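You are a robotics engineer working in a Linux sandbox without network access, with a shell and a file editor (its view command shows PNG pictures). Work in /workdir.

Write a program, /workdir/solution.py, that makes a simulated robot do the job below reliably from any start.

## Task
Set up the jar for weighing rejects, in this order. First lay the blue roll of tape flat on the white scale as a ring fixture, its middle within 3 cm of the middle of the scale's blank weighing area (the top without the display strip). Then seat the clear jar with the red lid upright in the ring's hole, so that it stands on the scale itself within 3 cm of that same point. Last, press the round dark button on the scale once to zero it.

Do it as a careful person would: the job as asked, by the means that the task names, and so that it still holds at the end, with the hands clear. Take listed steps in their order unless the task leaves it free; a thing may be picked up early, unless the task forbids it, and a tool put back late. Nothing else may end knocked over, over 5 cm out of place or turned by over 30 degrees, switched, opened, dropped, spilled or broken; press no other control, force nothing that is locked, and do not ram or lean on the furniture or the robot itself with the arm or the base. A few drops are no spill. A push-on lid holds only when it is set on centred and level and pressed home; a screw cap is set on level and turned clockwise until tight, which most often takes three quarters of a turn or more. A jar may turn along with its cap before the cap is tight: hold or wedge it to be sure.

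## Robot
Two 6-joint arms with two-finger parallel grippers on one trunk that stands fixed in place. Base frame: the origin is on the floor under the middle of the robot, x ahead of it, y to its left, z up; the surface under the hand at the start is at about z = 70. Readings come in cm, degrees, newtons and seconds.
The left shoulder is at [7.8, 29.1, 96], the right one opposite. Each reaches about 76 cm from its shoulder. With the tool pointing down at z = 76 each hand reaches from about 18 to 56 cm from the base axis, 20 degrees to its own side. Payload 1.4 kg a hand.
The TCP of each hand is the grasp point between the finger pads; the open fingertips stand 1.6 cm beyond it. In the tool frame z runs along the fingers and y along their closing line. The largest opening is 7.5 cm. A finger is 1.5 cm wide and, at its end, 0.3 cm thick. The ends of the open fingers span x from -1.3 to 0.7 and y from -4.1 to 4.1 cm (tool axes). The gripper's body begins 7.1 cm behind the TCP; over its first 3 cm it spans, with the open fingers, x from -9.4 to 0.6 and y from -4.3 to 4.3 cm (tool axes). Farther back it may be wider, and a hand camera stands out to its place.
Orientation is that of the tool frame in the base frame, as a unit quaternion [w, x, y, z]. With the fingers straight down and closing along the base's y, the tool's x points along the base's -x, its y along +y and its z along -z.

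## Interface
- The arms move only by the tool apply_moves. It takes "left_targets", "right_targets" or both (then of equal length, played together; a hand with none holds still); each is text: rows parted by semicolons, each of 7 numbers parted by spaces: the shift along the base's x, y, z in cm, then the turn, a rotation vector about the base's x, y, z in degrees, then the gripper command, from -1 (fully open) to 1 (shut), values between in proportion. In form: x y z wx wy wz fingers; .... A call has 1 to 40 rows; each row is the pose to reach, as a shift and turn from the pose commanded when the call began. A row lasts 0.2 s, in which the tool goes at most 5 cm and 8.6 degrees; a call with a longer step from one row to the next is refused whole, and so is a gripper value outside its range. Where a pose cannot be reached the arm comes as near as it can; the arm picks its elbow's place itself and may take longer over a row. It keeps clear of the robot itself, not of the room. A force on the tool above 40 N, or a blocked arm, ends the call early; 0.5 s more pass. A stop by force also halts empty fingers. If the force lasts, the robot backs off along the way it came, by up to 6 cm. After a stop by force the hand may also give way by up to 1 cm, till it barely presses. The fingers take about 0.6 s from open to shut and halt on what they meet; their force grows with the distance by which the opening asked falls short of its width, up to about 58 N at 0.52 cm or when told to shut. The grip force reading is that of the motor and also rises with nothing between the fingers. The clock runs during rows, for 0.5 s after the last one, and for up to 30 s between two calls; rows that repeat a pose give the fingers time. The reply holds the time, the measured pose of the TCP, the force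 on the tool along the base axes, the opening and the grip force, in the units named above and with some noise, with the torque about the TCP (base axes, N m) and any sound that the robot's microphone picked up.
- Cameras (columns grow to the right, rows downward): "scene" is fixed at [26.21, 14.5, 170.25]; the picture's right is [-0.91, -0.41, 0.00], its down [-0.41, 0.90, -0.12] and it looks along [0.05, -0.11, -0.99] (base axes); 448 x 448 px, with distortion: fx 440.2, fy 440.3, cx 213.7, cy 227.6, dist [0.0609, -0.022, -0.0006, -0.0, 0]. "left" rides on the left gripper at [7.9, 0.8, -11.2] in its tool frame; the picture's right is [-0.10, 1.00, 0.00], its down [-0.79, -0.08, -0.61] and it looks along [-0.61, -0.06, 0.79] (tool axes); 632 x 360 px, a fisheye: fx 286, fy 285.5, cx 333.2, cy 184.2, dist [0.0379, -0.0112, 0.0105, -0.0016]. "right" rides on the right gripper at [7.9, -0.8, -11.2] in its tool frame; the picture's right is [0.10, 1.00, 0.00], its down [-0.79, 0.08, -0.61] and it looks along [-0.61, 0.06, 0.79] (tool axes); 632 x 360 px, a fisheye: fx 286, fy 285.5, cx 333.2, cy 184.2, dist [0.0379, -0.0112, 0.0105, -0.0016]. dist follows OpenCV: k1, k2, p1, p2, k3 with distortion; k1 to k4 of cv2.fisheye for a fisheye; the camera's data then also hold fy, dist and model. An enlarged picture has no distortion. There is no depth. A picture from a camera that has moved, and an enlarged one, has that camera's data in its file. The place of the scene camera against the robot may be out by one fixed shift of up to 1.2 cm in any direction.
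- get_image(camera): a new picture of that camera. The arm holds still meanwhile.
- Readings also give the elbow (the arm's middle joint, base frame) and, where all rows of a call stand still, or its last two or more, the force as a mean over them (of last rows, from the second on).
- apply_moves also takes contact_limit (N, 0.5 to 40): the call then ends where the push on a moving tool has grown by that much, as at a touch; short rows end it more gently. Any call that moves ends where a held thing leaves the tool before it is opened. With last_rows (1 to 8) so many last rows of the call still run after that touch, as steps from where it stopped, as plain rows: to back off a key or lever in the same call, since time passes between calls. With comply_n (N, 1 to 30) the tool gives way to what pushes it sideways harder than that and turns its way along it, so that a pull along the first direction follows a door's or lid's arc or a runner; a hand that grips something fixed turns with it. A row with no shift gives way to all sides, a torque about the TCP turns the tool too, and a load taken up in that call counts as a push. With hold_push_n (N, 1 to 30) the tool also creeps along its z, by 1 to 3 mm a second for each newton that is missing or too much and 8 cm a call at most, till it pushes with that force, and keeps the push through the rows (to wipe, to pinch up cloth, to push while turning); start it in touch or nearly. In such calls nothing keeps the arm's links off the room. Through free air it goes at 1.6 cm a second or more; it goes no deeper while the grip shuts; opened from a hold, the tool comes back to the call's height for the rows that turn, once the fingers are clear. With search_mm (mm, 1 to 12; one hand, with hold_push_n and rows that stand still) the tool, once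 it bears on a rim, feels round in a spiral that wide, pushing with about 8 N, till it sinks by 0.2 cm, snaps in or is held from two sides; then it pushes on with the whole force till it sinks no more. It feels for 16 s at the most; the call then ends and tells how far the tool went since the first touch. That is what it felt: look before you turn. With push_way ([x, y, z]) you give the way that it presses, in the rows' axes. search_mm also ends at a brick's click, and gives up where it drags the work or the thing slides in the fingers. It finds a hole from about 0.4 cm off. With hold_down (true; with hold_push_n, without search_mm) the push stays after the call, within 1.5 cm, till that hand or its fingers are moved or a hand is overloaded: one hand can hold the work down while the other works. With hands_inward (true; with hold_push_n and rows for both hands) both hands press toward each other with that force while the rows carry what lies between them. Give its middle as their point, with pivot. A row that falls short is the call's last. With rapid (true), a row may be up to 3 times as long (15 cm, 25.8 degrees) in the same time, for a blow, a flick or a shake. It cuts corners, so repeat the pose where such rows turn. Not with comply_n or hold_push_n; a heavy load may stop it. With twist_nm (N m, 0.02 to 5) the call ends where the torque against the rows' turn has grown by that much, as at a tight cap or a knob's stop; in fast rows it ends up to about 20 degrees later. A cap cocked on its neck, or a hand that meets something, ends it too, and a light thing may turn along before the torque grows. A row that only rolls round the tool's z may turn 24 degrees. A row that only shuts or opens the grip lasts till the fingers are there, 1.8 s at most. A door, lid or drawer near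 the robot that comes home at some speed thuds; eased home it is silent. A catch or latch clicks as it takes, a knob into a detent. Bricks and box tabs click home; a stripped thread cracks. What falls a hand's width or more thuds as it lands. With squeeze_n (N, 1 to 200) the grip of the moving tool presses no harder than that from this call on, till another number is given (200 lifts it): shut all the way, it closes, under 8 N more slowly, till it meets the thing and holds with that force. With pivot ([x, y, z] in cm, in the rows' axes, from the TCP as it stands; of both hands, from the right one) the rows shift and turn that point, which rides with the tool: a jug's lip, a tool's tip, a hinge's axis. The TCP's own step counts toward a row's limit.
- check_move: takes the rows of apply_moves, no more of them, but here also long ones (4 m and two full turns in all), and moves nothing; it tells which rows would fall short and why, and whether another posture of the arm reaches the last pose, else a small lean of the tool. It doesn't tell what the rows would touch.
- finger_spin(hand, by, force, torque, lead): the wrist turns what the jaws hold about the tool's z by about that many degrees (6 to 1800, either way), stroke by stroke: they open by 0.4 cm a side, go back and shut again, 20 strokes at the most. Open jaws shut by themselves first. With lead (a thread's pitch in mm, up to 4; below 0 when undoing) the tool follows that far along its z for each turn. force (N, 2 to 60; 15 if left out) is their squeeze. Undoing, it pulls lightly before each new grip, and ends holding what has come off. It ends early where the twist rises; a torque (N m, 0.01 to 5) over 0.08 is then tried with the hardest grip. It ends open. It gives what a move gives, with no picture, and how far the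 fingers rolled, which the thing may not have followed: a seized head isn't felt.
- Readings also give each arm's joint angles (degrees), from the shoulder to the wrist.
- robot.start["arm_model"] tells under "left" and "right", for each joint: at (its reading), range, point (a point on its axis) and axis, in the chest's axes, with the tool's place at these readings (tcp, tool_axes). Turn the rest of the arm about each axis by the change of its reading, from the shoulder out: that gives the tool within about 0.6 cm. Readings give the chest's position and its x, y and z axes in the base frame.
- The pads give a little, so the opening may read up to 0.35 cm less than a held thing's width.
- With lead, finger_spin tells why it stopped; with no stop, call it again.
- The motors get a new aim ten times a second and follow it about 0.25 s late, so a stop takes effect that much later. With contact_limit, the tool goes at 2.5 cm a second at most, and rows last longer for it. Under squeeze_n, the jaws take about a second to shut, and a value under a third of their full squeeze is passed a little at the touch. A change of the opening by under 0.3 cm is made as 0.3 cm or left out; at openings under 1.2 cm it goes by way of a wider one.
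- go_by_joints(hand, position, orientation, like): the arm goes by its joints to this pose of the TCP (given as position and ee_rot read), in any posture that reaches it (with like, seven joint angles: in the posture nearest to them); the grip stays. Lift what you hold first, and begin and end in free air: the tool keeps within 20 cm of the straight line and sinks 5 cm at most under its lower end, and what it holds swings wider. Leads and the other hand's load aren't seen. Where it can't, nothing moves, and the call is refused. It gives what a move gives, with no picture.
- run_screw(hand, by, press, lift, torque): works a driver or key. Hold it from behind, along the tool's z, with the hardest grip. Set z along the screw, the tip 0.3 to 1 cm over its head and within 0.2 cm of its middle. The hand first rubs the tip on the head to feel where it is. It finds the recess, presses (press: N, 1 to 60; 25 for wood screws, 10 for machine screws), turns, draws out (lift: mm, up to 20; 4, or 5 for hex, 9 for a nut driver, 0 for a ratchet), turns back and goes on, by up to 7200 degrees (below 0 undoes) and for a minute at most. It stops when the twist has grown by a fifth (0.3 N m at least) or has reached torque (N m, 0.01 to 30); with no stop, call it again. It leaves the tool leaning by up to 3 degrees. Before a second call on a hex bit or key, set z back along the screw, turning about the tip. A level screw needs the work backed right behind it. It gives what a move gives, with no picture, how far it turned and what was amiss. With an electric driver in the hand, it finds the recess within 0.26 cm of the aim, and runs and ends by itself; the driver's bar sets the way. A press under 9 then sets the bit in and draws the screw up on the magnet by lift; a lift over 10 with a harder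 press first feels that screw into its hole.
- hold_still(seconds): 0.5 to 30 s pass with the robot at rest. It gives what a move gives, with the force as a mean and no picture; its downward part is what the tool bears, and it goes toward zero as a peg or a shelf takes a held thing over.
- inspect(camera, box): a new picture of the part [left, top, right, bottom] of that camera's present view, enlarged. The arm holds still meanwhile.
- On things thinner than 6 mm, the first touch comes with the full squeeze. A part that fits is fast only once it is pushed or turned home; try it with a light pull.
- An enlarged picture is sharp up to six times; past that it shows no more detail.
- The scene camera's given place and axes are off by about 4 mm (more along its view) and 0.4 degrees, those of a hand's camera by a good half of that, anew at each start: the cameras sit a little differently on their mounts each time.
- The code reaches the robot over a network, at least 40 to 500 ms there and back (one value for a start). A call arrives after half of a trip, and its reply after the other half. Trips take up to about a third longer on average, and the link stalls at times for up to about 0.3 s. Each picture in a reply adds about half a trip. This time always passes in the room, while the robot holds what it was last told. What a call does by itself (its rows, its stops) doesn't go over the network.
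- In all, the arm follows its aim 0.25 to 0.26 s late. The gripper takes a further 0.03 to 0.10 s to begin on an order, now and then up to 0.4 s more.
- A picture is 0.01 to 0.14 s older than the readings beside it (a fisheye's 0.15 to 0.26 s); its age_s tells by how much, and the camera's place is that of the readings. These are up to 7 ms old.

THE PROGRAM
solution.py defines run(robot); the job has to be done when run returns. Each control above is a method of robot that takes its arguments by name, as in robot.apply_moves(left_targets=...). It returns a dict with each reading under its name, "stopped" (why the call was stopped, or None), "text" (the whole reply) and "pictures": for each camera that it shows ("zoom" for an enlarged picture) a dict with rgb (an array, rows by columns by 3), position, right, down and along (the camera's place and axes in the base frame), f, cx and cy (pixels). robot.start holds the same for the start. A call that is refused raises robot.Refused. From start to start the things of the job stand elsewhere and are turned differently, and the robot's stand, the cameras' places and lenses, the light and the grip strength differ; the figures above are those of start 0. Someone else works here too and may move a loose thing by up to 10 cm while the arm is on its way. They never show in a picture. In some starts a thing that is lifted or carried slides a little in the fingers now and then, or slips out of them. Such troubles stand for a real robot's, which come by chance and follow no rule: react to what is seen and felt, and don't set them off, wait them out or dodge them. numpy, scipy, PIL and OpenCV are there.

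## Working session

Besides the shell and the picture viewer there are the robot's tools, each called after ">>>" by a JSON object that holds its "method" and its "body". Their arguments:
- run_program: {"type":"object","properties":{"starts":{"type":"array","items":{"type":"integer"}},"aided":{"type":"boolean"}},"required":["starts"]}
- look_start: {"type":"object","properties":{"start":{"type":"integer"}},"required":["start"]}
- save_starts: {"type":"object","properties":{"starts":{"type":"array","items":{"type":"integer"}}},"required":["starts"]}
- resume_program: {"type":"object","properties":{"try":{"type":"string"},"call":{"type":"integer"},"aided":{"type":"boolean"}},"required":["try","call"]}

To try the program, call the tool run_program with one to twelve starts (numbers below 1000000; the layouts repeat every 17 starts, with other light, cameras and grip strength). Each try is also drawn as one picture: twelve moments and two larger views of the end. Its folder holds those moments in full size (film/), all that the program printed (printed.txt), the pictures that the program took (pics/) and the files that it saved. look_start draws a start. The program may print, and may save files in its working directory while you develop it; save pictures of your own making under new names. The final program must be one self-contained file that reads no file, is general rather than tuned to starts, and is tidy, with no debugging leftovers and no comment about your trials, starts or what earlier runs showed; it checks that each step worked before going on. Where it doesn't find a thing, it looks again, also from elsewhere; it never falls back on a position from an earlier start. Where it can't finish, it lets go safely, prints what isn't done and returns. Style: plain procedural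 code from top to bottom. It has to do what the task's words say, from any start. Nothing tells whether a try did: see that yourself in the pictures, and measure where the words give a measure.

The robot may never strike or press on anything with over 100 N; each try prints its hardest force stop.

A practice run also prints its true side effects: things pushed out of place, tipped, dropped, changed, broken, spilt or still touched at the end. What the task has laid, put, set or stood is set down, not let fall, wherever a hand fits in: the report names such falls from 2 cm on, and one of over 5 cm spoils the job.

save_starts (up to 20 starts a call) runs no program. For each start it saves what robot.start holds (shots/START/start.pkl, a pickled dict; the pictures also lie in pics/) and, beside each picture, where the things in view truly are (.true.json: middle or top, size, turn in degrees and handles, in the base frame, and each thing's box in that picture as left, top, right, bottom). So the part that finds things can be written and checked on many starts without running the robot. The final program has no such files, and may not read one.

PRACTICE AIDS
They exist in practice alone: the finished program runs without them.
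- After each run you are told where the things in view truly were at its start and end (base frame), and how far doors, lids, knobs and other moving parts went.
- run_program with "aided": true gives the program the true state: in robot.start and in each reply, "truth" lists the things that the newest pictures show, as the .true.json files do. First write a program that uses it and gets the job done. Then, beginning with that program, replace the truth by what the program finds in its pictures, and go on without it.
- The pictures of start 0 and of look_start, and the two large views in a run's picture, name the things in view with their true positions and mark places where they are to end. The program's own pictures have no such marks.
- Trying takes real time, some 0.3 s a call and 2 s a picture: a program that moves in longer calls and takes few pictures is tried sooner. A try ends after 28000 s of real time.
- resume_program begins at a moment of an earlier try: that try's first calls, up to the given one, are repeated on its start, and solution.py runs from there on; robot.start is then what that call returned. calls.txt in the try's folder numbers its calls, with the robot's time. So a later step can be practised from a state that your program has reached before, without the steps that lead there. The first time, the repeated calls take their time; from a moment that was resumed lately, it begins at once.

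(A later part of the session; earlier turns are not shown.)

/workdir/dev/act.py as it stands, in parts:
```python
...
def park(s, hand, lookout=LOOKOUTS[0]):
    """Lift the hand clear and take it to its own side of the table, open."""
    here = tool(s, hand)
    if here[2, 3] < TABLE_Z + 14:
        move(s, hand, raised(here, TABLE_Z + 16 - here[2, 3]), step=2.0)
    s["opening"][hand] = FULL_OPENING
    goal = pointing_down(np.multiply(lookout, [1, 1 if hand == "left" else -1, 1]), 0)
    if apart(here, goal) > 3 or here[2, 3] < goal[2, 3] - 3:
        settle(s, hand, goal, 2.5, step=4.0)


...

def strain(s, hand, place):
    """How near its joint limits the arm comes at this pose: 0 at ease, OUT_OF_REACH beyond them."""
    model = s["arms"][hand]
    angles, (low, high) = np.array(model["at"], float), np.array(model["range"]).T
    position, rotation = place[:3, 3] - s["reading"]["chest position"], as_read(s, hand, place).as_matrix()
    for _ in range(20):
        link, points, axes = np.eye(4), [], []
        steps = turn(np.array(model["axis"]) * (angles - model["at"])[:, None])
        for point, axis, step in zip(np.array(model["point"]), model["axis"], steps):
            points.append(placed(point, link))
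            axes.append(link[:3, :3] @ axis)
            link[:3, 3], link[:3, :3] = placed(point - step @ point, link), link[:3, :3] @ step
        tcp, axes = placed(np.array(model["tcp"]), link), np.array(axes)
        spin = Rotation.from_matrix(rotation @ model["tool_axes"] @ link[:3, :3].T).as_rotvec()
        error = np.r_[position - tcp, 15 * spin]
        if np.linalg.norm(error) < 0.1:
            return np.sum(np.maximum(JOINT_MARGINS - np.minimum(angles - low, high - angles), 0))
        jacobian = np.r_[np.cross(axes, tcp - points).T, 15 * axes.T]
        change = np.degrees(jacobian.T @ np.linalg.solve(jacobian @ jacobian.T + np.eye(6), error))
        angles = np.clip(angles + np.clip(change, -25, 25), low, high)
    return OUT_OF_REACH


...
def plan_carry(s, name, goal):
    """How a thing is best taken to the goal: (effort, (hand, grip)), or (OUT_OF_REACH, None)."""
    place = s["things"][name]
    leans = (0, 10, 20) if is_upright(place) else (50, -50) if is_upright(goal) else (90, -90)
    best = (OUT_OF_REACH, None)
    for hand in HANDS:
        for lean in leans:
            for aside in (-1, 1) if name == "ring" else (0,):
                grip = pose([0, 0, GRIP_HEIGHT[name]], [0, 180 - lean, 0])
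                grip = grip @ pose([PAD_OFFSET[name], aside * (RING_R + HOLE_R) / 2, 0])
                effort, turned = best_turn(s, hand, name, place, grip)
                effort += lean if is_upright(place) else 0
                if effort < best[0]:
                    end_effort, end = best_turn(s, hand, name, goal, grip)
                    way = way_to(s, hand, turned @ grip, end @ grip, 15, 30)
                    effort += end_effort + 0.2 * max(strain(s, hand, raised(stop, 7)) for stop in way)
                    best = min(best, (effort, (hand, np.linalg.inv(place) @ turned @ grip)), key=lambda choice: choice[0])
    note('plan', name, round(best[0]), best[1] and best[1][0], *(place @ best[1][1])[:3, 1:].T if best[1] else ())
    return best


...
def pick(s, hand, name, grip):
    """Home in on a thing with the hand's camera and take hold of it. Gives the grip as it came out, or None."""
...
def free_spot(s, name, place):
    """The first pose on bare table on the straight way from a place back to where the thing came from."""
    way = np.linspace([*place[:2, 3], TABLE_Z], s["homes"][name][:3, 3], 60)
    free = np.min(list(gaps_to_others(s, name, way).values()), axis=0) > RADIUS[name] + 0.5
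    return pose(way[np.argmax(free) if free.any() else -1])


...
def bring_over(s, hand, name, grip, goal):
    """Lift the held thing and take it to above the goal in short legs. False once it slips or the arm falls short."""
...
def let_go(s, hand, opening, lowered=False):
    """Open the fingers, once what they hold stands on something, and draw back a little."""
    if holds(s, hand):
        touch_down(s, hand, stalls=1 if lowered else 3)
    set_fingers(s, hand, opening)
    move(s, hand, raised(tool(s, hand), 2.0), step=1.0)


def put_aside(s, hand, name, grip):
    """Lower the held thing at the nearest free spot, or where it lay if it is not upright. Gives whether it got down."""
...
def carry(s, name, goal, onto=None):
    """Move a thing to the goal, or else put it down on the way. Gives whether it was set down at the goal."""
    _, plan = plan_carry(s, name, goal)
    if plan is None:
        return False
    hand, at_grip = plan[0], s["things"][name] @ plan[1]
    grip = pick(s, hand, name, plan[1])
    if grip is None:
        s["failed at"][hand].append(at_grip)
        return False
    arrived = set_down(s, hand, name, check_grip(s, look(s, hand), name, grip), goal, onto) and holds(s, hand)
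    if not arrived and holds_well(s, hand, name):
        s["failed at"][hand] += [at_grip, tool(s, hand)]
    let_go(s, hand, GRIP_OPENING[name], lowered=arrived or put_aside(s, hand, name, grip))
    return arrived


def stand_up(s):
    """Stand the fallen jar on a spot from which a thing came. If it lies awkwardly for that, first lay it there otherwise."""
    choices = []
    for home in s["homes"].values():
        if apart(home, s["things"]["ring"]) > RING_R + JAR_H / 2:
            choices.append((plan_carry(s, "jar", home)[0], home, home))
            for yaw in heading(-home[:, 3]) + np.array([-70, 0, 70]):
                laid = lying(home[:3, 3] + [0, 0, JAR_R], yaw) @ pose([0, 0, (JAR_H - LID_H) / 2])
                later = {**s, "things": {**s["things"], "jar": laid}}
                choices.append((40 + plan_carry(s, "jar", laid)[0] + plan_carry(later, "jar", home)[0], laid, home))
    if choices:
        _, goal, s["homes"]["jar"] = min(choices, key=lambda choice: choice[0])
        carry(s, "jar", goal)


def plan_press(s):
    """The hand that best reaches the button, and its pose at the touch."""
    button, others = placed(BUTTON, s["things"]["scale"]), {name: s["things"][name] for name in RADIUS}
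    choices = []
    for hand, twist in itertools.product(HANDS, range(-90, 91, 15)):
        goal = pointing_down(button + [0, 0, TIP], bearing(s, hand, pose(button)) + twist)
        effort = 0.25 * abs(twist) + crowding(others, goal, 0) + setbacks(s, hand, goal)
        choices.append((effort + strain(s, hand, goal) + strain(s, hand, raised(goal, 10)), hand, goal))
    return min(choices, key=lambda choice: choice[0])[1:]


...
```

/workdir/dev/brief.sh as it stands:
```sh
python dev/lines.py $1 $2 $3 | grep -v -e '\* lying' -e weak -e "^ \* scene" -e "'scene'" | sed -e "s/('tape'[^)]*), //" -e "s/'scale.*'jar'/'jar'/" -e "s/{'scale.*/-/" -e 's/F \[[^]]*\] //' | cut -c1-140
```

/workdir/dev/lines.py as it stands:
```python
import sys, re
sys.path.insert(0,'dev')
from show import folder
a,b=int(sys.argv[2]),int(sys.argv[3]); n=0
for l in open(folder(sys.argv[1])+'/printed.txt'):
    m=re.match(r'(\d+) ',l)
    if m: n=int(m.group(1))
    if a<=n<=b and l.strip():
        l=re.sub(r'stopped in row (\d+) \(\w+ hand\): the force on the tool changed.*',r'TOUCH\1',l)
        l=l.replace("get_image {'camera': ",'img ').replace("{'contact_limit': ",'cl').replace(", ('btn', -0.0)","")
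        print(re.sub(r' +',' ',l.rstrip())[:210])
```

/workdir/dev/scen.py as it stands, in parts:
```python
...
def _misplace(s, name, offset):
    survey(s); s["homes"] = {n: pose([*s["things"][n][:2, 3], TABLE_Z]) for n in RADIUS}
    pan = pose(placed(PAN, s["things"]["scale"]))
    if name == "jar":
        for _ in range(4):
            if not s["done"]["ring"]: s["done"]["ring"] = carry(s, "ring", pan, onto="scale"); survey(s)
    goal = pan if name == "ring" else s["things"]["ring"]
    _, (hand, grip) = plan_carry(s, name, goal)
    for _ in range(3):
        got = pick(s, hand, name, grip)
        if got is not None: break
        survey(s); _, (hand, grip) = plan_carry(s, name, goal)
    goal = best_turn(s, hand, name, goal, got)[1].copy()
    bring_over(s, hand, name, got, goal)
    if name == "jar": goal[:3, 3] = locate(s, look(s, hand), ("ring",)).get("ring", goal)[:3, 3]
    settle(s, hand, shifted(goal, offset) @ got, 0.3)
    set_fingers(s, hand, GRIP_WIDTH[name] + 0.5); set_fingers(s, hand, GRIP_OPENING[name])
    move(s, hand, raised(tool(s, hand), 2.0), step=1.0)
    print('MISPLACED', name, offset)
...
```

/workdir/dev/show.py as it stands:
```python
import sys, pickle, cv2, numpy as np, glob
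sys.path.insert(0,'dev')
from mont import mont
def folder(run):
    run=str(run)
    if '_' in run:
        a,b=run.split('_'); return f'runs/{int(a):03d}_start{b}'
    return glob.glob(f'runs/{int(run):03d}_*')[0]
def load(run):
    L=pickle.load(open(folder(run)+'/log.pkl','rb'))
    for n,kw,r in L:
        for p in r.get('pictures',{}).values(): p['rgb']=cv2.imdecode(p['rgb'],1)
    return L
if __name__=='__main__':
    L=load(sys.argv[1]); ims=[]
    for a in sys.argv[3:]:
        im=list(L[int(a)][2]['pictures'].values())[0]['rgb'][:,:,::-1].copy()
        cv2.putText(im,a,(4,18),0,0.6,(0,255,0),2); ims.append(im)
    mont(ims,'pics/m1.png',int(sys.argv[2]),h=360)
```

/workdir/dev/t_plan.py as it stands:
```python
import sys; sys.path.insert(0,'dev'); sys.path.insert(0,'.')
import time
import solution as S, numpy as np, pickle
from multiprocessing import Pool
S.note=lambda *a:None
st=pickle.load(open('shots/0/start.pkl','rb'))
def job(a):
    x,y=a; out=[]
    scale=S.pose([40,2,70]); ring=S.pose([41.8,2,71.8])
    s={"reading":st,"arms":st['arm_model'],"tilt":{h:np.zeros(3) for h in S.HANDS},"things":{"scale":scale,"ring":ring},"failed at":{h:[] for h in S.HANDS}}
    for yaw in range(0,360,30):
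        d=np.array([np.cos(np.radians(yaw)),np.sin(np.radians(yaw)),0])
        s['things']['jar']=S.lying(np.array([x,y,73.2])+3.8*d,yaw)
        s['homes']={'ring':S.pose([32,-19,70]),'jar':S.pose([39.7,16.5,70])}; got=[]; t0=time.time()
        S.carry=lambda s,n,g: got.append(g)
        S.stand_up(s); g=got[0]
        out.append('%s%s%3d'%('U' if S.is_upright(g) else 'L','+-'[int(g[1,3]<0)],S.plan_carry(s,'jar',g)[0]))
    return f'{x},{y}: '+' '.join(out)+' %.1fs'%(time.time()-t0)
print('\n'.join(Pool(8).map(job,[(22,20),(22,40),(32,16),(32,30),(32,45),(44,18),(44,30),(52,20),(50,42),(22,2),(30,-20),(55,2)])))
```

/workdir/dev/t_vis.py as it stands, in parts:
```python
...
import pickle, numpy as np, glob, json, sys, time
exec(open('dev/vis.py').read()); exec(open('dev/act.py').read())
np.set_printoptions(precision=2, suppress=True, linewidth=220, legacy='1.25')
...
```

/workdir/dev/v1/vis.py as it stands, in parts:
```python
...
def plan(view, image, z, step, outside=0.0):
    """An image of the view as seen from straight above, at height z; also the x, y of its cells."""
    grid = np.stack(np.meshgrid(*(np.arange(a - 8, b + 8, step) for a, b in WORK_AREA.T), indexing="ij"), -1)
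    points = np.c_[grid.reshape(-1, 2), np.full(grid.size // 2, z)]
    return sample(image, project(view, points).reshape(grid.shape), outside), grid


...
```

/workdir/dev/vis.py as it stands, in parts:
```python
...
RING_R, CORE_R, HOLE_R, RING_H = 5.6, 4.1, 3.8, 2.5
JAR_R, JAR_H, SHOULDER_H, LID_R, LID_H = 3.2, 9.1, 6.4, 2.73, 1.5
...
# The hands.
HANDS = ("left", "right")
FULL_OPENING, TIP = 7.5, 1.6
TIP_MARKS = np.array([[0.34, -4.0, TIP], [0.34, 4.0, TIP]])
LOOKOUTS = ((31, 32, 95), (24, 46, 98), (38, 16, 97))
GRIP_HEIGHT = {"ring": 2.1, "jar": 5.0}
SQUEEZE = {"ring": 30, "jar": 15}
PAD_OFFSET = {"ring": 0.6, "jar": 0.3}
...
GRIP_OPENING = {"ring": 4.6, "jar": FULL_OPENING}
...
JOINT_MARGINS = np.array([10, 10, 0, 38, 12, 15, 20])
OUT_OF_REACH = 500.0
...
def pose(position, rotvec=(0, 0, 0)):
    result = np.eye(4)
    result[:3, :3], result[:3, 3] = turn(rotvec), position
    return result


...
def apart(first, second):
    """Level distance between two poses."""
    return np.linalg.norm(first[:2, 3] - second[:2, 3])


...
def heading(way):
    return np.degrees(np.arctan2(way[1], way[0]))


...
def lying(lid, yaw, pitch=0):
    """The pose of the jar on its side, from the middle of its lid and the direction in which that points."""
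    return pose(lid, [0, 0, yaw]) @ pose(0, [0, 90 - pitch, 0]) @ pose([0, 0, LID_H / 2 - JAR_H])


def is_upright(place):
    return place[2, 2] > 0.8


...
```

```bash
cd /workdir && python - <<'E'
import sys, glob, pickle, re, collections, numpy as np
cnt=collections.Counter(); ex={}
for d in sorted(glob.glob('runs/0[12]*_*')):
    try: L = pickle.load(open(d + '/log.pkl', 'rb'))
    except Exception: continue
    for i,(nm,kw,r) in enumerate(L):
        if nm!='apply_moves': continue
        h='left' if 'left_targets' in kw else 'right'
        for l in r['text'].split('\n'):
            if 'out of reach' in l or 'clear' in l:
                k=re.sub(r'[\d.]+ (cm|deg)|rows? [\d, to]+','',l); k=re.sub(r'(left|right) hand','',k)[:150]
                cnt[k]+=1; ex.setdefault(k,[]).append((d[5:],i,h[0],r[h+'_position'],r[h+'_joint angles'],r[h+'_elbow']))
for k,n in cnt.most_common(8):
    print(n,k); 
    for e in ex[k][::max(1,n//3)][:3]: print('     ',*e)
E
```

```text
39  out of reach, approached as far as the arm can: (: joint 4 at its end (1 is at the shoulder); short by  and rees)
      016_start36 35 l [39.65, 21.84, 86.1] [26.2, 55.0, 0.0, 65.4, 87.5, 110.7, -23.9] [27.2, 19.6, 111.21]
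      020_start16 114 r [36.24, 7.16, 82.3] [49.3, 76.3, 0.0, 18.5, 86.3, 89.5, 15.5] [23.99, -9.0, 102.31]
      020_start3 136 l [50.49, 11.42, 88.5] [12.2, 68.6, 0.0, 24.7, 87.5, 67.0, 33.3] [31.98, 24.38, 105.6]
20  out of reach, approached as far as the arm can: (: the arm would meet the other arm; short by  and rees)
      019_start16 17 r [31.47, 17.77, 85.25] [61.8, 62.0, 0.0, 39.4, 59.7, 90.0, 1.7] [18.0, -7.72, 108.39]
      019_start16 31 r [31.4, 17.65, 85.41] [61.8, 61.7, 0.0, 39.7, 59.8, 90.2, 2.1] [17.89, -7.7, 108.5]
      019_start16 44 r [31.28, 17.85, 85.4] [62.1, 61.2, 0.0, 40.7, 58.9, 90.2, 1.7] [17.8, -7.81, 108.69]
7  out of reach, approached as far as the arm can: (: the arm can't take that pose from this posture; short by  and rees)
      010_start20 40 r [49.21, 1.84, 85.8] [37.9, 73.2, 0.0, 15.7, 76.0, 96.8, 6.7] [27.51, -13.21, 103.59]
      011_start20 58 r [48.82, 1.59, 84.68] [37.6, 72.8, 0.0, 19.0, 74.8, 95.4, 6.3] [27.61, -13.4, 103.8]
      019_start3 46 r [42.86, 8.5, 81.96] [45.8, 76.9, 0.0, 16.7, 74.6, 85.1, -13.5] [25.3, -10.1, 102.0]
```

```bash
cd /workdir && python - <<'E'
t=open('dev/act.py').read()
def rep(a,b):
    global t
    assert t.count(a)==1,(a,t.count(a))
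    t=t.replace(a,b)
rep('''def strain(s, hand, place):
    """How near its joint limits the arm comes at this pose: 0 at ease, OUT_OF_REACH beyond them."""
''','''def overreach(hand, place):
    """How far a pose lies on the other arm's side, beyond the strip that the two share."""
    return max(0.0, -SIDE[hand] * place[1, 3] - SHARED_STRIP)


def strain(s, hand, place):
    """How near its joint limits and the other arm the arm comes at this pose: 0 at ease, OUT_OF_REACH at the most."""
''')
rep('''            return np.sum(np.maximum(JOINT_MARGINS - np.minimum(angles - low, high - angles), 0))
''','''            cramped = np.maximum(JOINT_MARGINS - np.minimum(angles - low, high - angles), 0)
            return min(np.sum(cramped) + overreach(hand, place) ** 2, OUT_OF_REACH)
''')
rep('''[1, 1 if hand == "left" else -1, 1]''','''[1, SIDE[hand], 1]''')
rep('''    grip = pick(s, hand, name, plan[1])
''','''    if overreach(hand, at_grip) or overreach(hand, goal):
        park(s, HANDS[1 - HANDS.index(hand)], LOOKOUTS[1])
    grip = pick(s, hand, name, plan[1])
''')
rep('''            choices.append((plan_carry(s, "jar", home)[0], home, home))
''','''            way = apart(home, s["things"]["jar"])
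            choices.append((way + plan_carry(s, "jar", home)[0], home, home))
''')
rep('''choices.append((40 + plan_carry''','''choices.append((way + 40 + plan_carry''')
open('dev/act.py','w').write(t)
v=open('dev/vis.py').read()
v=v.replace('''HANDS = ("left", "right")
''','''HANDS, SIDE, SHARED_STRIP = ("left", "right"), {"left": 1, "right": -1}, 12
''')
open('dev/vis.py','w').write(v)
E
cat dev/vis.py dev/act.py dev/wrap.py > solution.py; time OMP_NUM_THREADS=1 python dev/t_plan.py
```

```text
22,20: U+ 31 U+ 28 U+ 35 U+ 69 U+ 96 L+ 21 U+ 94 U+ 60 U+ 34 U+ 29 U+ 31 U-125 8.2s
22,40: U+ 31 L-132 U+ 31 U+ 30 U+ 38 U+ 61 U+ 96 L+ 21 U+ 95 U+ 66 U+ 35 U+ 28 8.1s
32,16: L- 71 U+ 62 U+ 34 U+ 39 U+ 64 U+ 77 U+ 69 U+ 40 U+ 35 U- 35 L- 68 U-105 7.4s
32,30: L-124 L-131 U+ 38 U+ 35 U+ 52 U+ 79 L+ 11 U+ 78 U+ 50 U+ 35 U+ 39 L-131 8.3s
32,45: L-131 L-124 L-131 U+ 63 U+ 36 U+ 38 U+ 65 U+ 75 U+ 65 U+ 39 U+ 35 U+ 62 8.4s
44,18: L-128 L-136 U+ 60 U+ 39 U+ 31 U+ 36 U+ 35 U+ 32 L+ 30 L+ 47 U- 89 L-120 6.8s
44,30: L-124 L-131 U+109 U+ 37 U+ 35 U+ 35 U+ 42 U+ 35 U+ 35 U+ 37 U+109 L-131 7.7s
52,20: L-159 L-146 U+101 U+ 38 U+ 33 U+ 25 U+ 23 U+ 31 U+ 39 L+ 37 U-163 L-172 7.3s
50,42: L-132 L-132 L-136 U+ 82 U+ 39 U+ 32 U+ 24 U+ 24 U+ 31 U+ 39 U+ 81 L-136 2.8s
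22,2: L+ 73 U+ 52 U+ 35 U+ 57 U+ 67 U- 42 U- 33 U+ 35 U- 49 U- 42 U- 31 U- 58 2.6s
30,-20: L- 19 L- 15 U+ 91 U- 42 U- 43 U- 54 U- 82 U- 87 U- 66 U- 48 U- 39 U- 65 1.6s
55,2: L-125 L-279 U+109 U+ 37 U+ 41 U+ 43 L+101 U- 41 U- 35 U- 32 U-111 L-104 1.5s
real	2m8.085s
user	4m12.185s
sys	0m0.111s
```

```bash
cd /workdir && python - <<'E'
t=open('dev/act.py').read()
a=t.index('def stand_up'); b=t.index('def plan_press')
t=t[:a]+'''def stand_up(s):
    """Stand the fallen jar on a spot known to be free. If it lies awkwardly for that, first lay it there another way."""
    middle, choices = s["things"]["jar"] @ pose([0, 0, JAR_H / 2]), []
    for spot in (free_spot(s, "jar", middle), *s["homes"].values()):
        effort = apart(spot, middle) + OUT_OF_REACH * (apart(spot, s["things"]["ring"]) < RING_R + JAR_H / 2)
        choices.append((effort + plan_carry(s, "jar", spot)[0], spot, spot))
        for yaw in heading(-spot[:, 3]) + np.array([-70, 0, 70]):
            laid = lying(spot[:3, 3] + [0, 0, JAR_R], yaw) @ pose([0, 0, (JAR_H - LID_H) / 2])
            later = {**s, "things": {**s["things"], "jar": laid}}
            choices.append((effort + 40 + plan_carry(s, "jar", laid)[0] + plan_carry(later, "jar", spot)[0], laid, spot))
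    _, goal, s["homes"]["jar"] = min(choices, key=lambda choice: choice[0])
    carry(s, "jar", goal)


'''+t[b:]
open('dev/act.py','w').write(t)
sc=open('dev/scen.py').read()
sc=sc.replace('''    bring_over(s, hand, name, got, goal)
''','''    if not bring_over(s, hand, name, got, goal):
        let_go(s, hand, GRIP_OPENING[name], put_aside(s, hand, name, got)); print('SLIPPED'); return
''')
open('dev/scen.py','w').write(sc)
E
cat dev/vis.py dev/act.py dev/wrap.py > solution.py; sed -i "s/'+-'\[int(g\[1,3\]<0)\]/('=' if S.apart(g,S.pose([x,y,70]))<6 else '+-'[int(g[1,3]<0)])/; s/range(0,360,30)/range(0,360,45)/" dev/t_plan.py;  time OMP_NUM_THREADS=1 python dev/t_plan.py; (cat dev/vis.py dev/act.py dev/wrap.py dev/scen.py; grep -h '^SCENARIOS' runs/019_start0/solution.py) > solution.py
```

```text
22,20: U+ 31 U+ 32 U= 71 U= 97 U= 79 U+ 43 U+ 29 U- 92 10.0s
22,40: U+ 31 L= 51 U+ 30 U+ 44 U= 79 U= 97 U= 71 U+ 32 10.3s
32,16: L= 27 U= 43 U= 37 U= 74 U= 67 U= 44 U- 35 L= 17 9.6s
32,30: L= 16 U=100 U= 49 U= 61 U= 86 U= 61 U= 49 U=100 9.8s
32,45: L= 28 L= 25 U= 68 U= 44 U= 63 U= 73 U= 37 U= 43 10.7s
44,18: L-128 U=103 U= 34 U= 35 U= 38 U= 39 L= 43 U-131 10.6s
44,30: L= 18 L= 30 U= 35 U= 34 U= 44 U= 34 U= 35 L= 30 9.3s
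52,20: L-159 L-141 U= 47 U= 33 U+ 23 U= 45 L= 41 U-183 10.1s
50,42: L= 29 L= 31 U= 69 U= 37 U= 29 U+ 28 U= 26 L= 36 5.0s
22,2: L= 26 U= 41 U= 55 U= 60 U= 34 U= 43 U= 46 U= 39 4.6s
30,-20: L= 18 L= 18 U= 42 U= 48 U= 82 U= 82 U= 48 U= 41 2.4s
55,2: L-125 L+ 72 U+ 37 U+ 26 L+101 U- 20 U- 32 L- 67 2.6s
real	1m57.455s
user	3m51.222s
sys	0m0.083s
```

>>> {"method": "run_program", "body": {"starts": [3,16,6,7,9,10], "aided": true}}

```text
start 3: the program ran to its end; ended at 159 s after 159 calls; force stops 0; side effects: none; picture: runs/022_start3/film.png
truly, at the start (base frame, cm): masking tape middle [47.1, -19.7, 71.2], turned -45.0 degrees; kitchen scale pan top [46.8, 7.0, 71.8], turned -90.0 degrees; reject jar middle [44.1, 29.4, 74.4], turned 178.0 degrees; kitchen scale tare button middle [36.4, 1.5, 71.9], slid to -0.0 (shut 0.0, open 0.2); jar lid middle [44.1, 29.4, 78.4], turned 178.0 degrees; kitchen scale middle [45.0, 7.0, 70.9], turned -90.0 degrees; white parts tray middle [65.5, -45.0, 71.5], turned 93.0 degrees; rubber stamp middle [63.0, 27.0, 73.4], turned -95.0 degrees; desk lamp middle [67.5, 36.6, 92.8], turned 20.0 degrees
truly, at the end (base frame, cm): masking tape middle [46.6, 7.6, 73.0], turned 3.0 degrees; kitchen scale pan top [46.8, 7.0, 71.8], turned -90.0 degrees; reject jar middle [46.3, -18.9, 74.4], turned 157.0 degrees; kitchen scale tare button middle [36.4, 1.5, 71.9], slid to -0.0 (shut 0.0, open 0.2); jar lid middle [46.3, -18.9, 78.4], turned 157.0 degrees; kitchen scale middle [45.0, 7.0, 70.9], turned -90.0 degrees; desk lamp middle [67.5, 36.6, 92.8], turned 20.0 degrees; rubber stamp middle [63.0, 27.0, 73.4], turned -95.0 degrees; green parts tray middle [66.5, -26.0, 71.7], turned 84.0 degrees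; white parts tray middle [65.5, -45.0, 71.5], turned 93.0 degrees
truly, parts that move: kitchen scale tare button slides from 0 (shut) to 2 (open) mm: -0 at the start, -0 to -0 on the way, -0 at the end; cord lock button slides from 0 (shut) to 3 (open) mm: -0 at the start, -0 to -0 on the way, -0 at the end; desk lamp switch slides from 0 (shut) to 2 (open) mm: -0 at the start, -0 to -0 on the way, -0 at the end

start 16: the program ran to its end; ended at 206 s after 142 calls; force stops 0; side effects: none; picture: runs/022_start16/film.png
truly, at the start (base frame, cm): masking tape middle [32.2, -29.0, 71.2], turned -48.0 degrees; kitchen scale pan top [41.8, 2.0, 71.8], turned -90.0 degrees; reject jar middle [31.8, 18.5, 74.4], turned -78.0 degrees; kitchen scale tare button middle [31.4, -3.5, 71.9], slid to -0.0 (shut 0.0, open 0.2); jar lid middle [31.8, 18.5, 78.4], turned -78.0 degrees; kitchen scale middle [40.0, 2.0, 70.9], turned -90.0 degrees; rubber stamp middle [58.0, 22.0, 73.4], turned -95.0 degrees; green parts tray middle [61.5, -31.0, 71.7], turned 84.0 degrees; desk lamp middle [62.5, 31.6, 92.8], turned 20.0 degrees; cord lock button middle [70.1, -16.2, 70.8], slid to -0.0 (shut 0.0, open 0.3); finished cord lock middle [70.8, -19.9, 70.8], turned -167.0 degrees; finished cord lock middle [70.7, -16.0, 70.8], turned 109.0 degrees; finished cord lock middle [70.9, -12.2, 70.8], turned -132.0 degrees
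truly, at the end (base frame, cm): masking tape middle [41.7, 2.3, 73.0], turned 15.0 degrees; kitchen scale pan top [41.8, 2.0, 71.8], turned -90.0 degrees; reject jar middle [41.8, 2.0, 76.2], turned -75.0 degrees; kitchen scale tare button middle [31.4, -3.5, 71.9], slid to -0.0 (shut 0.0, open 0.2); desk lamp middle [62.5, 31.6, 92.8], turned 20.0 degrees; jar lid middle [41.8, 2.0, 80.2], turned -75.0 degrees; rubber stamp middle [58.0, 22.0, 73.4], turned -95.0 degrees; green parts tray middle [61.5, -31.0, 71.7], turned 84.0 degrees; kitchen scale middle [40.0, 2.0, 70.9], turned -90.0 degrees; desk lamp switch middle [64.4, 39.9, 72.2], slid to -0.0 (shut 0.0, open 0.2); white parts tray middle [60.5, -50.0, 71.5], turned 93.0 degrees
truly, parts that move: kitchen scale tare button slides from 0 (shut) to 2 (open) mm: -0 at the start, -0 to 1.9 on the way, -0 at the end; cord lock button slides from 0 (shut) to 3 (open) mm: -0 at the start, -0 to -0 on the way, -0 at the end; desk lamp switch slides from 0 (shut) to 2 (open) mm: -0 at the start, -0 to -0 on the way, -0 at the end

start 6: the program ran to its end; ended at 145 s after 130 calls; force stops 0; side effects: none; picture: runs/022_start6/film.png
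truly, at the start (base frame, cm): masking tape middle [36.8, -25.7, 71.2], turned -102.0 degrees; kitchen scale pan top [41.8, 2.0, 71.8], turned -90.0 degrees; reject jar middle [34.8, 17.0, 74.4], turned 143.0 degrees; kitchen scale tare button middle [31.4, -3.5, 71.9], slid to -0.0 (shut 0.0, open 0.2); jar lid middle [34.8, 17.0, 78.4], turned 143.0 degrees; kitchen scale middle [40.0, 2.0, 70.9], turned -90.0 degrees; rubber stamp middle [58.0, 22.0, 73.4], turned -95.0 degrees; desk lamp middle [62.5, 31.6, 92.8], turned 20.0 degrees; green parts tray middle [61.5, -31.0, 71.7], turned 84.0 degrees
truly, at the end (base frame, cm): masking tape middle [42.3, 1.4, 73.0], turned -85.0 degrees; kitchen scale pan top [41.8, 2.0, 71.8], turned -90.0 degrees; reject jar middle [42.2, 1.2, 76.2], turned 109.0 degrees; kitchen scale tare button middle [31.4, -3.5, 71.9], slid to -0.0 (shut 0.0, open 0.2); desk lamp middle [62.5, 31.6, 92.8], turned 20.0 degrees; jar lid middle [42.2, 1.2, 80.2], turned 109.0 degrees; rubber stamp middle [58.0, 22.0, 73.4], turned -95.0 degrees; green parts tray middle [61.5, -31.0, 71.7], turned 84.0 degrees; kitchen scale middle [40.0, 2.0, 70.9], turned -90.0 degrees; desk lamp switch middle [64.4, 39.9, 72.2], slid to -0.0 (shut 0.0, open 0.2); white parts tray middle [60.5, -50.0, 71.5], turned 93.0 degrees
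truly, parts that move: kitchen scale tare button slides from 0 (shut) to 2 (open) mm: -0 at the start, -0 to 2 on the way, -0 at the end; desk lamp switch slides from 0 (shut) to 2 (open) mm: -0 at the start, -0 to -0 on the way, -0 at the end; cord lock button slides from 0 (shut) to 3 (open) mm: -0 at the start, -0 to -0 on the way, -0 at the end

start 7: the program ran to its end; ended at 216 s after 198 calls; force stops 0; side effects: none; picture: runs/022_start7/film.png
truly, at the start (base frame, cm): masking tape middle [32.3, -19.2, 71.2], turned -111.0 degrees; kitchen scale pan top [41.8, 2.0, 71.8], turned -90.0 degrees; reject jar middle [39.7, 16.5, 74.4], turned 105.0 degrees; kitchen scale tare button middle [31.4, -3.5, 71.9], slid to -0.0 (shut 0.0, open 0.2); jar lid middle [39.7, 16.5, 78.4], turned 105.0 degrees; kitchen scale middle [40.0, 2.0, 70.9], turned -90.0 degrees; rubber stamp middle [58.0, 22.0, 73.4], turned -95.0 degrees; desk lamp middle [62.5, 31.6, 92.8], turned 20.0 degrees; green parts tray middle [61.5, -31.0, 71.7], turned 84.0 degrees
truly, at the end (base frame, cm): masking tape middle [41.8, 2.6, 73.0], turned -92.0 degrees; kitchen scale pan top [41.8, 2.0, 71.8], turned -90.0 degrees; reject jar middle [41.7, 2.6, 76.2], turned 77.0 degrees; kitchen scale tare button middle [31.4, -3.5, 71.9], slid to -0.0 (shut 0.0, open 0.2); desk lamp middle [62.5, 31.6, 92.8], turned 20.0 degrees; jar lid middle [41.7, 2.6, 80.2], turned 77.0 degrees; rubber stamp middle [58.0, 22.0, 73.4], turned -95.0 degrees; green parts tray middle [61.5, -31.0, 71.7], turned 84.0 degrees; kitchen scale middle [40.0, 2.0, 70.9], turned -90.0 degrees; desk lamp switch middle [64.4, 40.0, 72.2], slid to -0.0 (shut 0.0, open 0.2); white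 parts tray middle [60.5, -50.0, 71.5], turned 93.0 degrees
truly, parts that move: kitchen scale tare button slides from 0 (shut) to 2 (open) mm: -0 at the start, -0 to 2 on the way, -0 at the end; desk lamp switch slides from 0 (shut) to 2 (open) mm: -0 at the start, -0 to -0 on the way, -0 at the end; cord lock button slides from 0 (shut) to 3 (open) mm: -0 at the start, -0 to -0 on the way, -0 at the end

start 9: the program ran to its end; ended at 279 s after 197 calls; force stops 0; side effects: none; picture: runs/022_start9/film.png
truly, at the start (base frame, cm): masking tape middle [35.1, -26.8, 71.2], turned -96.0 degrees; kitchen scale pan top [46.8, 7.0, 71.8], turned -90.0 degrees; reject jar middle [34.8, 36.5, 74.4], turned -115.0 degrees; kitchen scale tare button middle [36.4, 1.5, 71.9], slid to -0.0 (shut 0.0, open 0.2); jar lid middle [34.8, 36.5, 78.4], turned -115.0 degrees; kitchen scale middle [45.0, 7.0, 70.9], turned -90.0 degrees; green parts tray middle [66.5, -26.0, 71.7], turned 84.0 degrees; rubber stamp middle [63.0, 27.0, 73.4], turned -95.0 degrees; desk lamp middle [67.5, 36.6, 92.8], turned 20.0 degrees; cord lock button middle [75.1, -11.2, 70.8], slid to -0.0 (shut 0.0, open 0.3); finished cord lock middle [75.7, -11.0, 70.8], turned 109.0 degrees; finished cord lock middle [75.8, -14.9, 70.8], turned -167.0 degrees; finished cord lock middle [75.9, -7.2, 70.8], turned -132.0 degrees; cord lock button middle [76.0, -15.5, 70.8], slid to -0.0 (shut 0.0, open 0.3); blue parts tray middle [78.0, -11.0, 71.7], turned 94.0 degrees
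truly, at the end (base frame, cm): masking tape middle [46.9, 7.7, 73.0], turned 22.0 degrees; kitchen scale pan top [46.8, 7.0, 71.8], turned -90.0 degrees; reject jar middle [46.9, 7.8, 76.2], turned 112.0 degrees; kitchen scale tare button middle [36.4, 1.5, 71.9], slid to -0.0 (shut 0.0, open 0.2); jar lid middle [46.9, 7.8, 80.2], turned 112.0 degrees; kitchen scale middle [45.0, 7.0, 70.9], turned -90.0 degrees; desk lamp middle [67.5, 36.6, 92.8], turned 20.0 degrees; rubber stamp middle [63.0, 27.0, 73.4], turned -95.0 degrees; green parts tray middle [66.5, -26.0, 71.7], turned 84.0 degrees; white parts tray middle [65.5, -45.0, 71.5], turned 93.0 degrees
truly, parts that move: kitchen scale tare button slides from 0 (shut) to 2 (open) mm: -0 at the start, -0 to 2 on the way, -0 at the end; cord lock button slides from 0 (shut) to 3 (open) mm: -0 at the start, -0 to -0 on the way, -0 at the end; desk lamp switch slides from 0 (shut) to 2 (open) mm: -0 at the start, -0 to -0 on the way, -0 at the end

start 10: the program ran to its end; ended at 162 s after 158 calls; force stops 0; side effects: none; picture: runs/022_start10/film.png
truly, at the start (base frame, cm): masking tape middle [37.1, -16.9, 71.2], turned 134.0 degrees; kitchen scale pan top [46.8, 2.0, 71.8], turned -90.0 degrees; reject jar middle [40.7, 31.6, 74.4], turned -15.0 degrees; kitchen scale tare button middle [36.4, -3.5, 71.9], slid to -0.0 (shut 0.0, open 0.2); jar lid middle [40.7, 31.6, 78.4], turned -15.0 degrees; kitchen scale middle [45.0, 2.0, 70.9], turned -90.0 degrees; rubber stamp middle [63.0, 22.0, 73.4], turned -95.0 degrees; desk lamp middle [67.5, 31.6, 92.8], turned 20.0 degrees
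truly, at the end (base frame, cm): masking tape middle [47.1, 2.6, 73.0], turned 177.0 degrees; kitchen scale pan top [46.8, 2.0, 71.8], turned -90.0 degrees; reject jar middle [47.2, 3.0, 76.2], turned -120.0 degrees; kitchen scale tare button middle [36.4, -3.5, 71.9], slid to -0.0 (shut 0.0, open 0.2); jar lid middle [47.2, 3.0, 80.2], turned -120.0 degrees; desk lamp middle [67.5, 31.6, 92.8], turned 20.0 degrees; rubber stamp middle [63.0, 22.0, 73.4], turned -95.0 degrees; kitchen scale middle [45.0, 2.0, 70.9], turned -90.0 degrees; green parts tray middle [66.5, -31.0, 71.7], turned 84.0 degrees
truly, parts that move: kitchen scale tare button slides from 0 (shut) to 2 (open) mm: -0 at the start, -0 to 2 on the way, -0 at the end; cord lock button slides from 0 (shut) to 3 (open) mm: -0 at the start, -0 to -0 on the way, -0 at the end; desk lamp switch slides from 0 (shut) to 2 (open) mm: -0 at the start, -0 to -0 on the way, -0 at the end
```

```bash
cd /workdir; python dev/summ.py 22 | sed -e 's/MOVED/MV/g' | cut -c1-500
```

```text
022_start3 160 calls 137s 0.6@73.0 25.9@74.4 d26.5 MISPLACED jar [0, 1.5, 3.5]Stopped, as too many moves have failed. Not done: seating the jar in the ring, zeroing the scale. 76 let  jar [ 0.6 -2.2 -3.2] tilt 79 | 97 held  jar tilt 78 | 120 let  jar [ 0.2  0.4 -0.2] tilt 0
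022_start6 131 calls 142s 0.8@73.0 0.9@76.2 d0.2 SLIPPEDDone. 43 let tape [ 0.1  0.  -0.6] tilt 0 | 62 STOP the held thing left the tool;  | 62 let  jar [ 0.9 -1.5 -3.5] tilt 0 | 118 click
022_start7 199 calls 213s 0.6@73.0 0.6@76.2 d0.1 MISPLACED jar [0, 5.5, 3.5]Done. 65 let  jar [ 0.  -0.1 -0.9] tilt 0 | 100 held  jar tilt 5 | 135 STOP the held thing left the tool;  | 186 click
022_start9 198 calls 273s 0.7@73.0 0.8@76.2 d0.1 MISPLACED jar [0, 10, 1.5]Done. 75 let  jar [ 0.   0.3 -1.9] tilt 7 | 78 MV  jar [ 1.9  4.8 -2. ] tilt 84 | 79 MV  jar [ 0.9 -0.3 -0.7] tilt 90 | 105 held  jar tilt 90 | 185 click
022_start10 159 calls 160s 0.7@73.0 1.1@76.2 d0.4 MISPLACED jar [0, 5.5, 3.5]Done. 71 let  jar [ 0.1 -0.1 -0.6] tilt 0 | 117 held  jar tilt 4 | 132 let  jar [ 0.   0.5 -0.1] tilt 0 | 146 click
022_start16 143 calls 199s 0.3@73.0 0.0@76.2 d0.3 SLIPPEDDone. 8 MV tape [-1.5 -5.8  0. ] tilt 0 | 9 MV tape [-0.3 -1.1  0. ] tilt 0 | 41 held tape tilt 5 | 74 STOP the held thing left the tool;  | 130 click
```

```bash
cd /workdir && python dev/lines.py 22_3 121 131 | sed -e "s/('tape'[^)]*), //" -e 's/F \[[^]]*\] //' | cut -c1-200
```

```text
121 t132.6 r 3 by [ 0. 0. 2. 0. 0. 0. -1.] -> [ 46.13 -19.6 74.73] op 7.49 0.0
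122 t134.6 r 7 by [ 0. 0. 11.27 0. 0. 0. -1. ] -> [ 46.02 -19.62 85.52] op 7.49 0.1
123 t137.2 r 10 by [-15.02 -12.38 9.48 -6.72 48.75 -14.41 -1. ] -> [ 31.29 -31.89 95.77] op 7.49 0.1
124 img 'scene'} [(' jar', [46.3, -18.9, 74.4], 0)]
 * scene {'scale': (([44.31, 7.19, 69.78]), -0.1, 0.91), 'ring': (([45.88, 7.85, 71.58]), 0, 1.0), 'jar': (([ 45.65, -18.78, 69.78]), 0, 1.0)}
125 img 'left'} [(' jar', [46.3, -18.9, 74.4], 0)]
 * weak [('jar', ([ 46.6, -18.4, 70. ]), 0.47)]
 * left [ 0.55 -4.09 0. ] {'scale': (([45.29, 6.52, 69.73]), 0.7, 0.71), 'ring': (([46.94, 7.17, 71.53]), 0, 0.99)}
126 img 'right'} [(' jar', [46.3, -18.9, 74.4], 0)]
 * weak [('jar', ([ 43. , -17.8, 70. ]), 0.47)]
 * right [ 0.63 -4.62 0. ] {'scale': (([41.32, 7.86, 69.53]), 5.0, 0.79), 'ring': (([42.83, 8.71, 71.33]), 0, 0.87)}
 * plan jar 500 None
127 img 'scene'} [(' jar', [46.3, -18.9, 74.4], 0)]
 * scene {'scale': (([44.31, 7.18, 69.78]), -0.1, 0.91), 'ring': (([45.88, 7.85, 71.58]), 0, 1.0), 'jar': (([ 45.65, -18.78, 69.78]), 0, 1.0)}
128 img 'left'} [(' jar', [46.3, -18.9, 74.4], 0)]
 * left [ 0.65 -4.07 0. ] {'scale': (([45.28, 6.56, 69.67]), 0.8, 0.71), 'ring': (([46.93, 7.2 , 71.47]), 0, 0.99), 'jar': (([ 46.83, -19.33, 69.67]), 0, 0.53)}
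129 img 'right'} [(' jar', [46.3, -18.9, 74.4], 0)]
 * weak [('jar', ([ 44.2, -17.5, 70. ]), 0.5)]
 * right [ 0.76 -5.13 0. ] {'scale': (([41.48, 7.77, 69.8 ]), 5.3, 0.79), 'ring': (([42.97, 8.6 , 71.6 ]), 0, 0.88)}
 * plan jar 500 None
130 img 'scene'} [(' jar', [46.3, -18.9, 74.4], 0)]
 * scene {'scale': (([44.31, 7.19, 69.78]), -0.1, 0.91), 'ring': (([45.88, 7.85, 71.58]), 0, 1.0), 'jar': (([ 45.64, -18.78, 69.78]), 0, 1.0)}
131 img 'left'} [(' jar', [46.3, -18.9, 74.4], 0)]
 * left [ 0.64 -4.04 0. ] {'scale': (([45.27, 6.55, 69.66]), 0.8, 0.71), 'ring': (([46.91, 7.19, 71.46]), 0, 0.99), 'jar': (([ 46.81, -19.33, 69.66]), 0, 0.52)}
```

```bash
cd /workdir && python - <<'E'
t=open('dev/act.py').read()
def rep(a,b):
    global t
    assert t.count(a)==1,(a,t.count(a))
    t=t.replace(a,b)
rep('''    leans = (0, 10, 20) if is_upright(place)''','''    leans = LEANS[name] if is_upright(place)''')
a=t.index('def stand_up'); b=t.index('def plan_press')
t=t[:a]+'''def jar_effort(s, start, goal):
    """The effort of carrying the jar between two poses."""
    return plan_carry({**s, "things": {**s["things"], "jar": start}}, "jar", goal)[0]


def stand_up(s):
    """Stand the fallen jar on a spot known to be free. If it lies awkwardly for that, first lay it there another way."""
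    jar, ring, choices = s["things"]["jar"], s["things"]["ring"], []
    middle = jar @ pose([0, 0, JAR_H / 2])
    for spot in (free_spot(s, "jar", middle), *s["homes"].values()):
        effort = apart(spot, middle) + jar_effort(s, spot, ring) + OUT_OF_REACH * (apart(spot, ring) < RING_R + JAR_H / 2)
        choices.append((effort + jar_effort(s, jar, spot), spot, spot))
        for yaw in heading(-spot[:, 3]) + np.array([-70, 0, 70]):
            laid = lying(spot[:3, 3] + [0, 0, JAR_R], yaw) @ pose([0, 0, (JAR_H - LID_H) / 2])
            choices.append((effort + 40 + jar_effort(s, jar, laid) + jar_effort(s, laid, spot), laid, spot))
    _, goal, s["homes"]["jar"] = min(choices, key=lambda choice: choice[0])
    carry(s, "jar", goal)


'''+t[b:]
open('dev/act.py','w').write(t)
v=open('dev/vis.py').read()
v=v.replace('''SQUEEZE = {''','''LEANS = {"ring": (0, 10, 20), "jar": (0, 10, 20, 35)}
SQUEEZE = {''')
open('dev/vis.py','w').write(v)
E
cat dev/vis.py dev/act.py dev/wrap.py > solution.py; cat > dev/t_map.py <<'E'
import sys; sys.path.insert(0,'dev'); sys.path.insert(0,'.')
import solution as S, numpy as np, pickle
from multiprocessing import Pool
S.note=lambda *a:None
st=pickle.load(open('shots/0/start.pkl','rb'))
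def job(a):
    name,sc,x=a; out=[]
    scale=S.pose([*sc,70]); pan=S.pose([sc[0]+1.8,sc[1],71.8])
    for y in ((-50,-40,-30,-20,-12) if name=='ring' else (-30,-19,19,30,40,50)):
        things={"scale":scale,"ring":pan,"jar":S.pose([35,30,70])}; things[name]=S.pose([x,y,70])
        s={"reading":st,"arms":st['arm_model'],"tilt":{h:np.zeros(3) for h in S.HANDS},"things":things,"failed at":{h:[] for h in S.HANDS}}
        e,p=S.plan_carry(s,name,pan)
        out.append('%4d%s%-2d'%(e,p[0][0],round(np.degrees(np.arccos(-p[1][2,2])))) if p else '   --- ')
    return f'{name} {sc} x={x}: '+' '.join(out)
print('\n'.join(Pool(4).map(job,[(n,sc,x) for n in ('ring','jar') for sc in ((45,7),(45,-3)) for x in (20,30,45,57)])))
E
OMP_NUM_THREADS=1 python dev/t_map.py
```

```text
/workdir/dev/t_map.py:13: RuntimeWarning: invalid value encountered in arccos
  out.append('%4d%s%-2d'%(e,p[0][0],round(np.degrees(np.arccos(-p[1][2,2])))) if p else '   --- ')
multiprocessing.pool.RemoteTraceback: 
"""
Traceback (most recent call last):
  File "/workdir/dev/t_map.py", line 13, in job
    out.append('%4d%s%-2d'%(e,p[0][0],round(np.degrees(np.arccos(-p[1][2,2])))) if p else '   --- ')
                                      ~~~~~^^^^^^^^^^^^^^^^^^^^^^^^^^^^^^^^^^^
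ValueError: cannot convert float NaN to integer
"""

The above exception was the direct cause of the following exception:

Traceback (most recent call last):
  File "/workdir/dev/t_map.py", line 15, in <module>
    print('\n'.join(Pool(4).map(job,[(n,sc,x) for n in ('ring','jar') for sc in ((45,7),(45,-3)) for x in (20,30,45,57)])))
                    ~~~~~~~~~~~^^^^^^^^^^^^^^^^^^^^^^^^^^^^^^^^^^^^^^^^^^^^^^^^^^^^^^^^^^^^^^^^^^^^^^^^^^^^^^^^^^^^^^^^^^
ValueError: cannot convert float NaN to integer
```

```bash
cd /workdir && sed -i 's/np.arccos(-p\[1\]\[2,2\])/np.arccos(min(1,-p[1][2,2]))/' dev/t_map.py && OMP_NUM_THREADS=1 python dev/t_map.py
```

```text
ring (45, 7) x=20:   22r0    47r0    61r0    37l0     2l0 
ring (45, 7) x=30:   22r20   22r0    22r0    22r0     4l0 
ring (45, 7) x=45:   22r20   22r20   22r20   22r20   20r20
ring (45, 7) x=57:   20r20   22r20   21r20   20r20   21r20
ring (45, -3) x=20:    5r0    28r0    42r0    27r0     4r0 
ring (45, -3) x=30:    4r0     4r0     4r0     4r0     3r0 
ring (45, -3) x=45:    4r0     4r0     5r0     5r0     4r0 
ring (45, -3) x=57:   19r10   10r10   11r10   11r10   18r10
jar (45, 7) x=20:   92r20   74r20   22l0    37l0    25l0     6l0 
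jar (45, 7) x=30:   47r20   37r20    6l0     5l0     7l0     6l0 
jar (45, 7) x=45:   21r20   21r20    5l0     5l0     5l0     6l0 
jar (45, 7) x=57:   21r20   22r20   20l20   10l10   20l10   21l20
jar (45, -3) x=20:   51r0    35r0    74l20   90l0    77l0    49l20
jar (45, -3) x=30:   16r10   12r10   37l20   47l20   40l20   22l20
jar (45, -3) x=45:   10r10   11r10   21l20   21l20   21l20   22l20
jar (45, -3) x=57:   10r10   21r20   22l20   21l20   22l20   23l20
```

```bash
cd /workdir && sed -i 's/"tilt":{h:np.zeros(3) for h in S.HANDS}/"tilt":{h:np.array([0,float(sys.argv[1]),0]) for h in S.HANDS}/; s/for x in (20,30,45,57)/for x in (20,45,57)/' dev/t_map.py && OMP_NUM_THREADS=1 python dev/t_map.py -7;  OMP_NUM_THREADS=1 python dev/t_map.py 7
```

```text
ring (45, 7) x=20:   40r20   56r20   71r20   47l10   10l0 
ring (45, 7) x=45:   31r20   32r20   32r20   31r20   30r20
ring (45, 7) x=57:   35r20   31r20   31r20   30r20   33r20
ring (45, -3) x=20:   11r10   25r0    41r0    25r0    15r10
ring (45, -3) x=45:   11r10   12r10   12r10   12r10   11r10
ring (45, -3) x=57:   25r20   20r20   16r10   20r10   24r20
jar (45, 7) x=20:   95r35   81r35   32l10   47l10   35l10   11l10
jar (45, 7) x=45:   35r35   35r35   10l10   10l10   10l10   10l10
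jar (45, 7) x=57:   35r35   36r35   20l20   20l20   21l20   36l35
jar (45, -3) x=20:   69r10   54r10   66l20   80l20   70l20   38l20
jar (45, -3) x=45:   20r20   21r20   26l20   26l20   26l20   27l20
jar (45, -3) x=57:   20r20   21r20   27l20   26l20   27l20   38l35
ring (45, 7) x=20:   20r0    53r0    66r0    37l0     2l0 
ring (45, 7) x=45:   12r10   13r10   13r10   13r10   12r10
ring (45, 7) x=57:   12r10   12r10   13r10   13r10   11r10
ring (45, -3) x=20:    6r0    39r0    52r0    38r0     6l0 
ring (45, -3) x=45:    1r0     2r0     2r0     2r0     1r0 
ring (45, -3) x=57:   11r10    4r0     2r0     5r0    10r10
jar (45, 7) x=20:   78r0    64r0    29l0    43l0    32l0     3l0 
jar (45, 7) x=45:   20r20   20r20    0l0     0l0     0l0     0l0 
jar (45, 7) x=57:   20r20   21r20   10l10   10l10   11l10   18l10
jar (45, -3) x=20:   44r0    30r0    50l0    65l0    54l0    24l0 
jar (45, -3) x=45:    0r0     1r0    11l10   11l10   11l10   12l10
jar (45, -3) x=57:   10r10   11r10   12l10   11l10   12l10   19l10
```

```bash
cd /workdir && cat dev/vis.py dev/act.py dev/wrap.py > solution.py && python -c "import solution" && tail -3 solution.py
```

```text
            for p in r.get('pictures', {}).values(): p['rgb'] = cv2.imencode('.png', p['rgb'])[1]
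        _pickle.dump(w.log, open('log.pkl', 'wb'))
        print(' ' * 3000)
```

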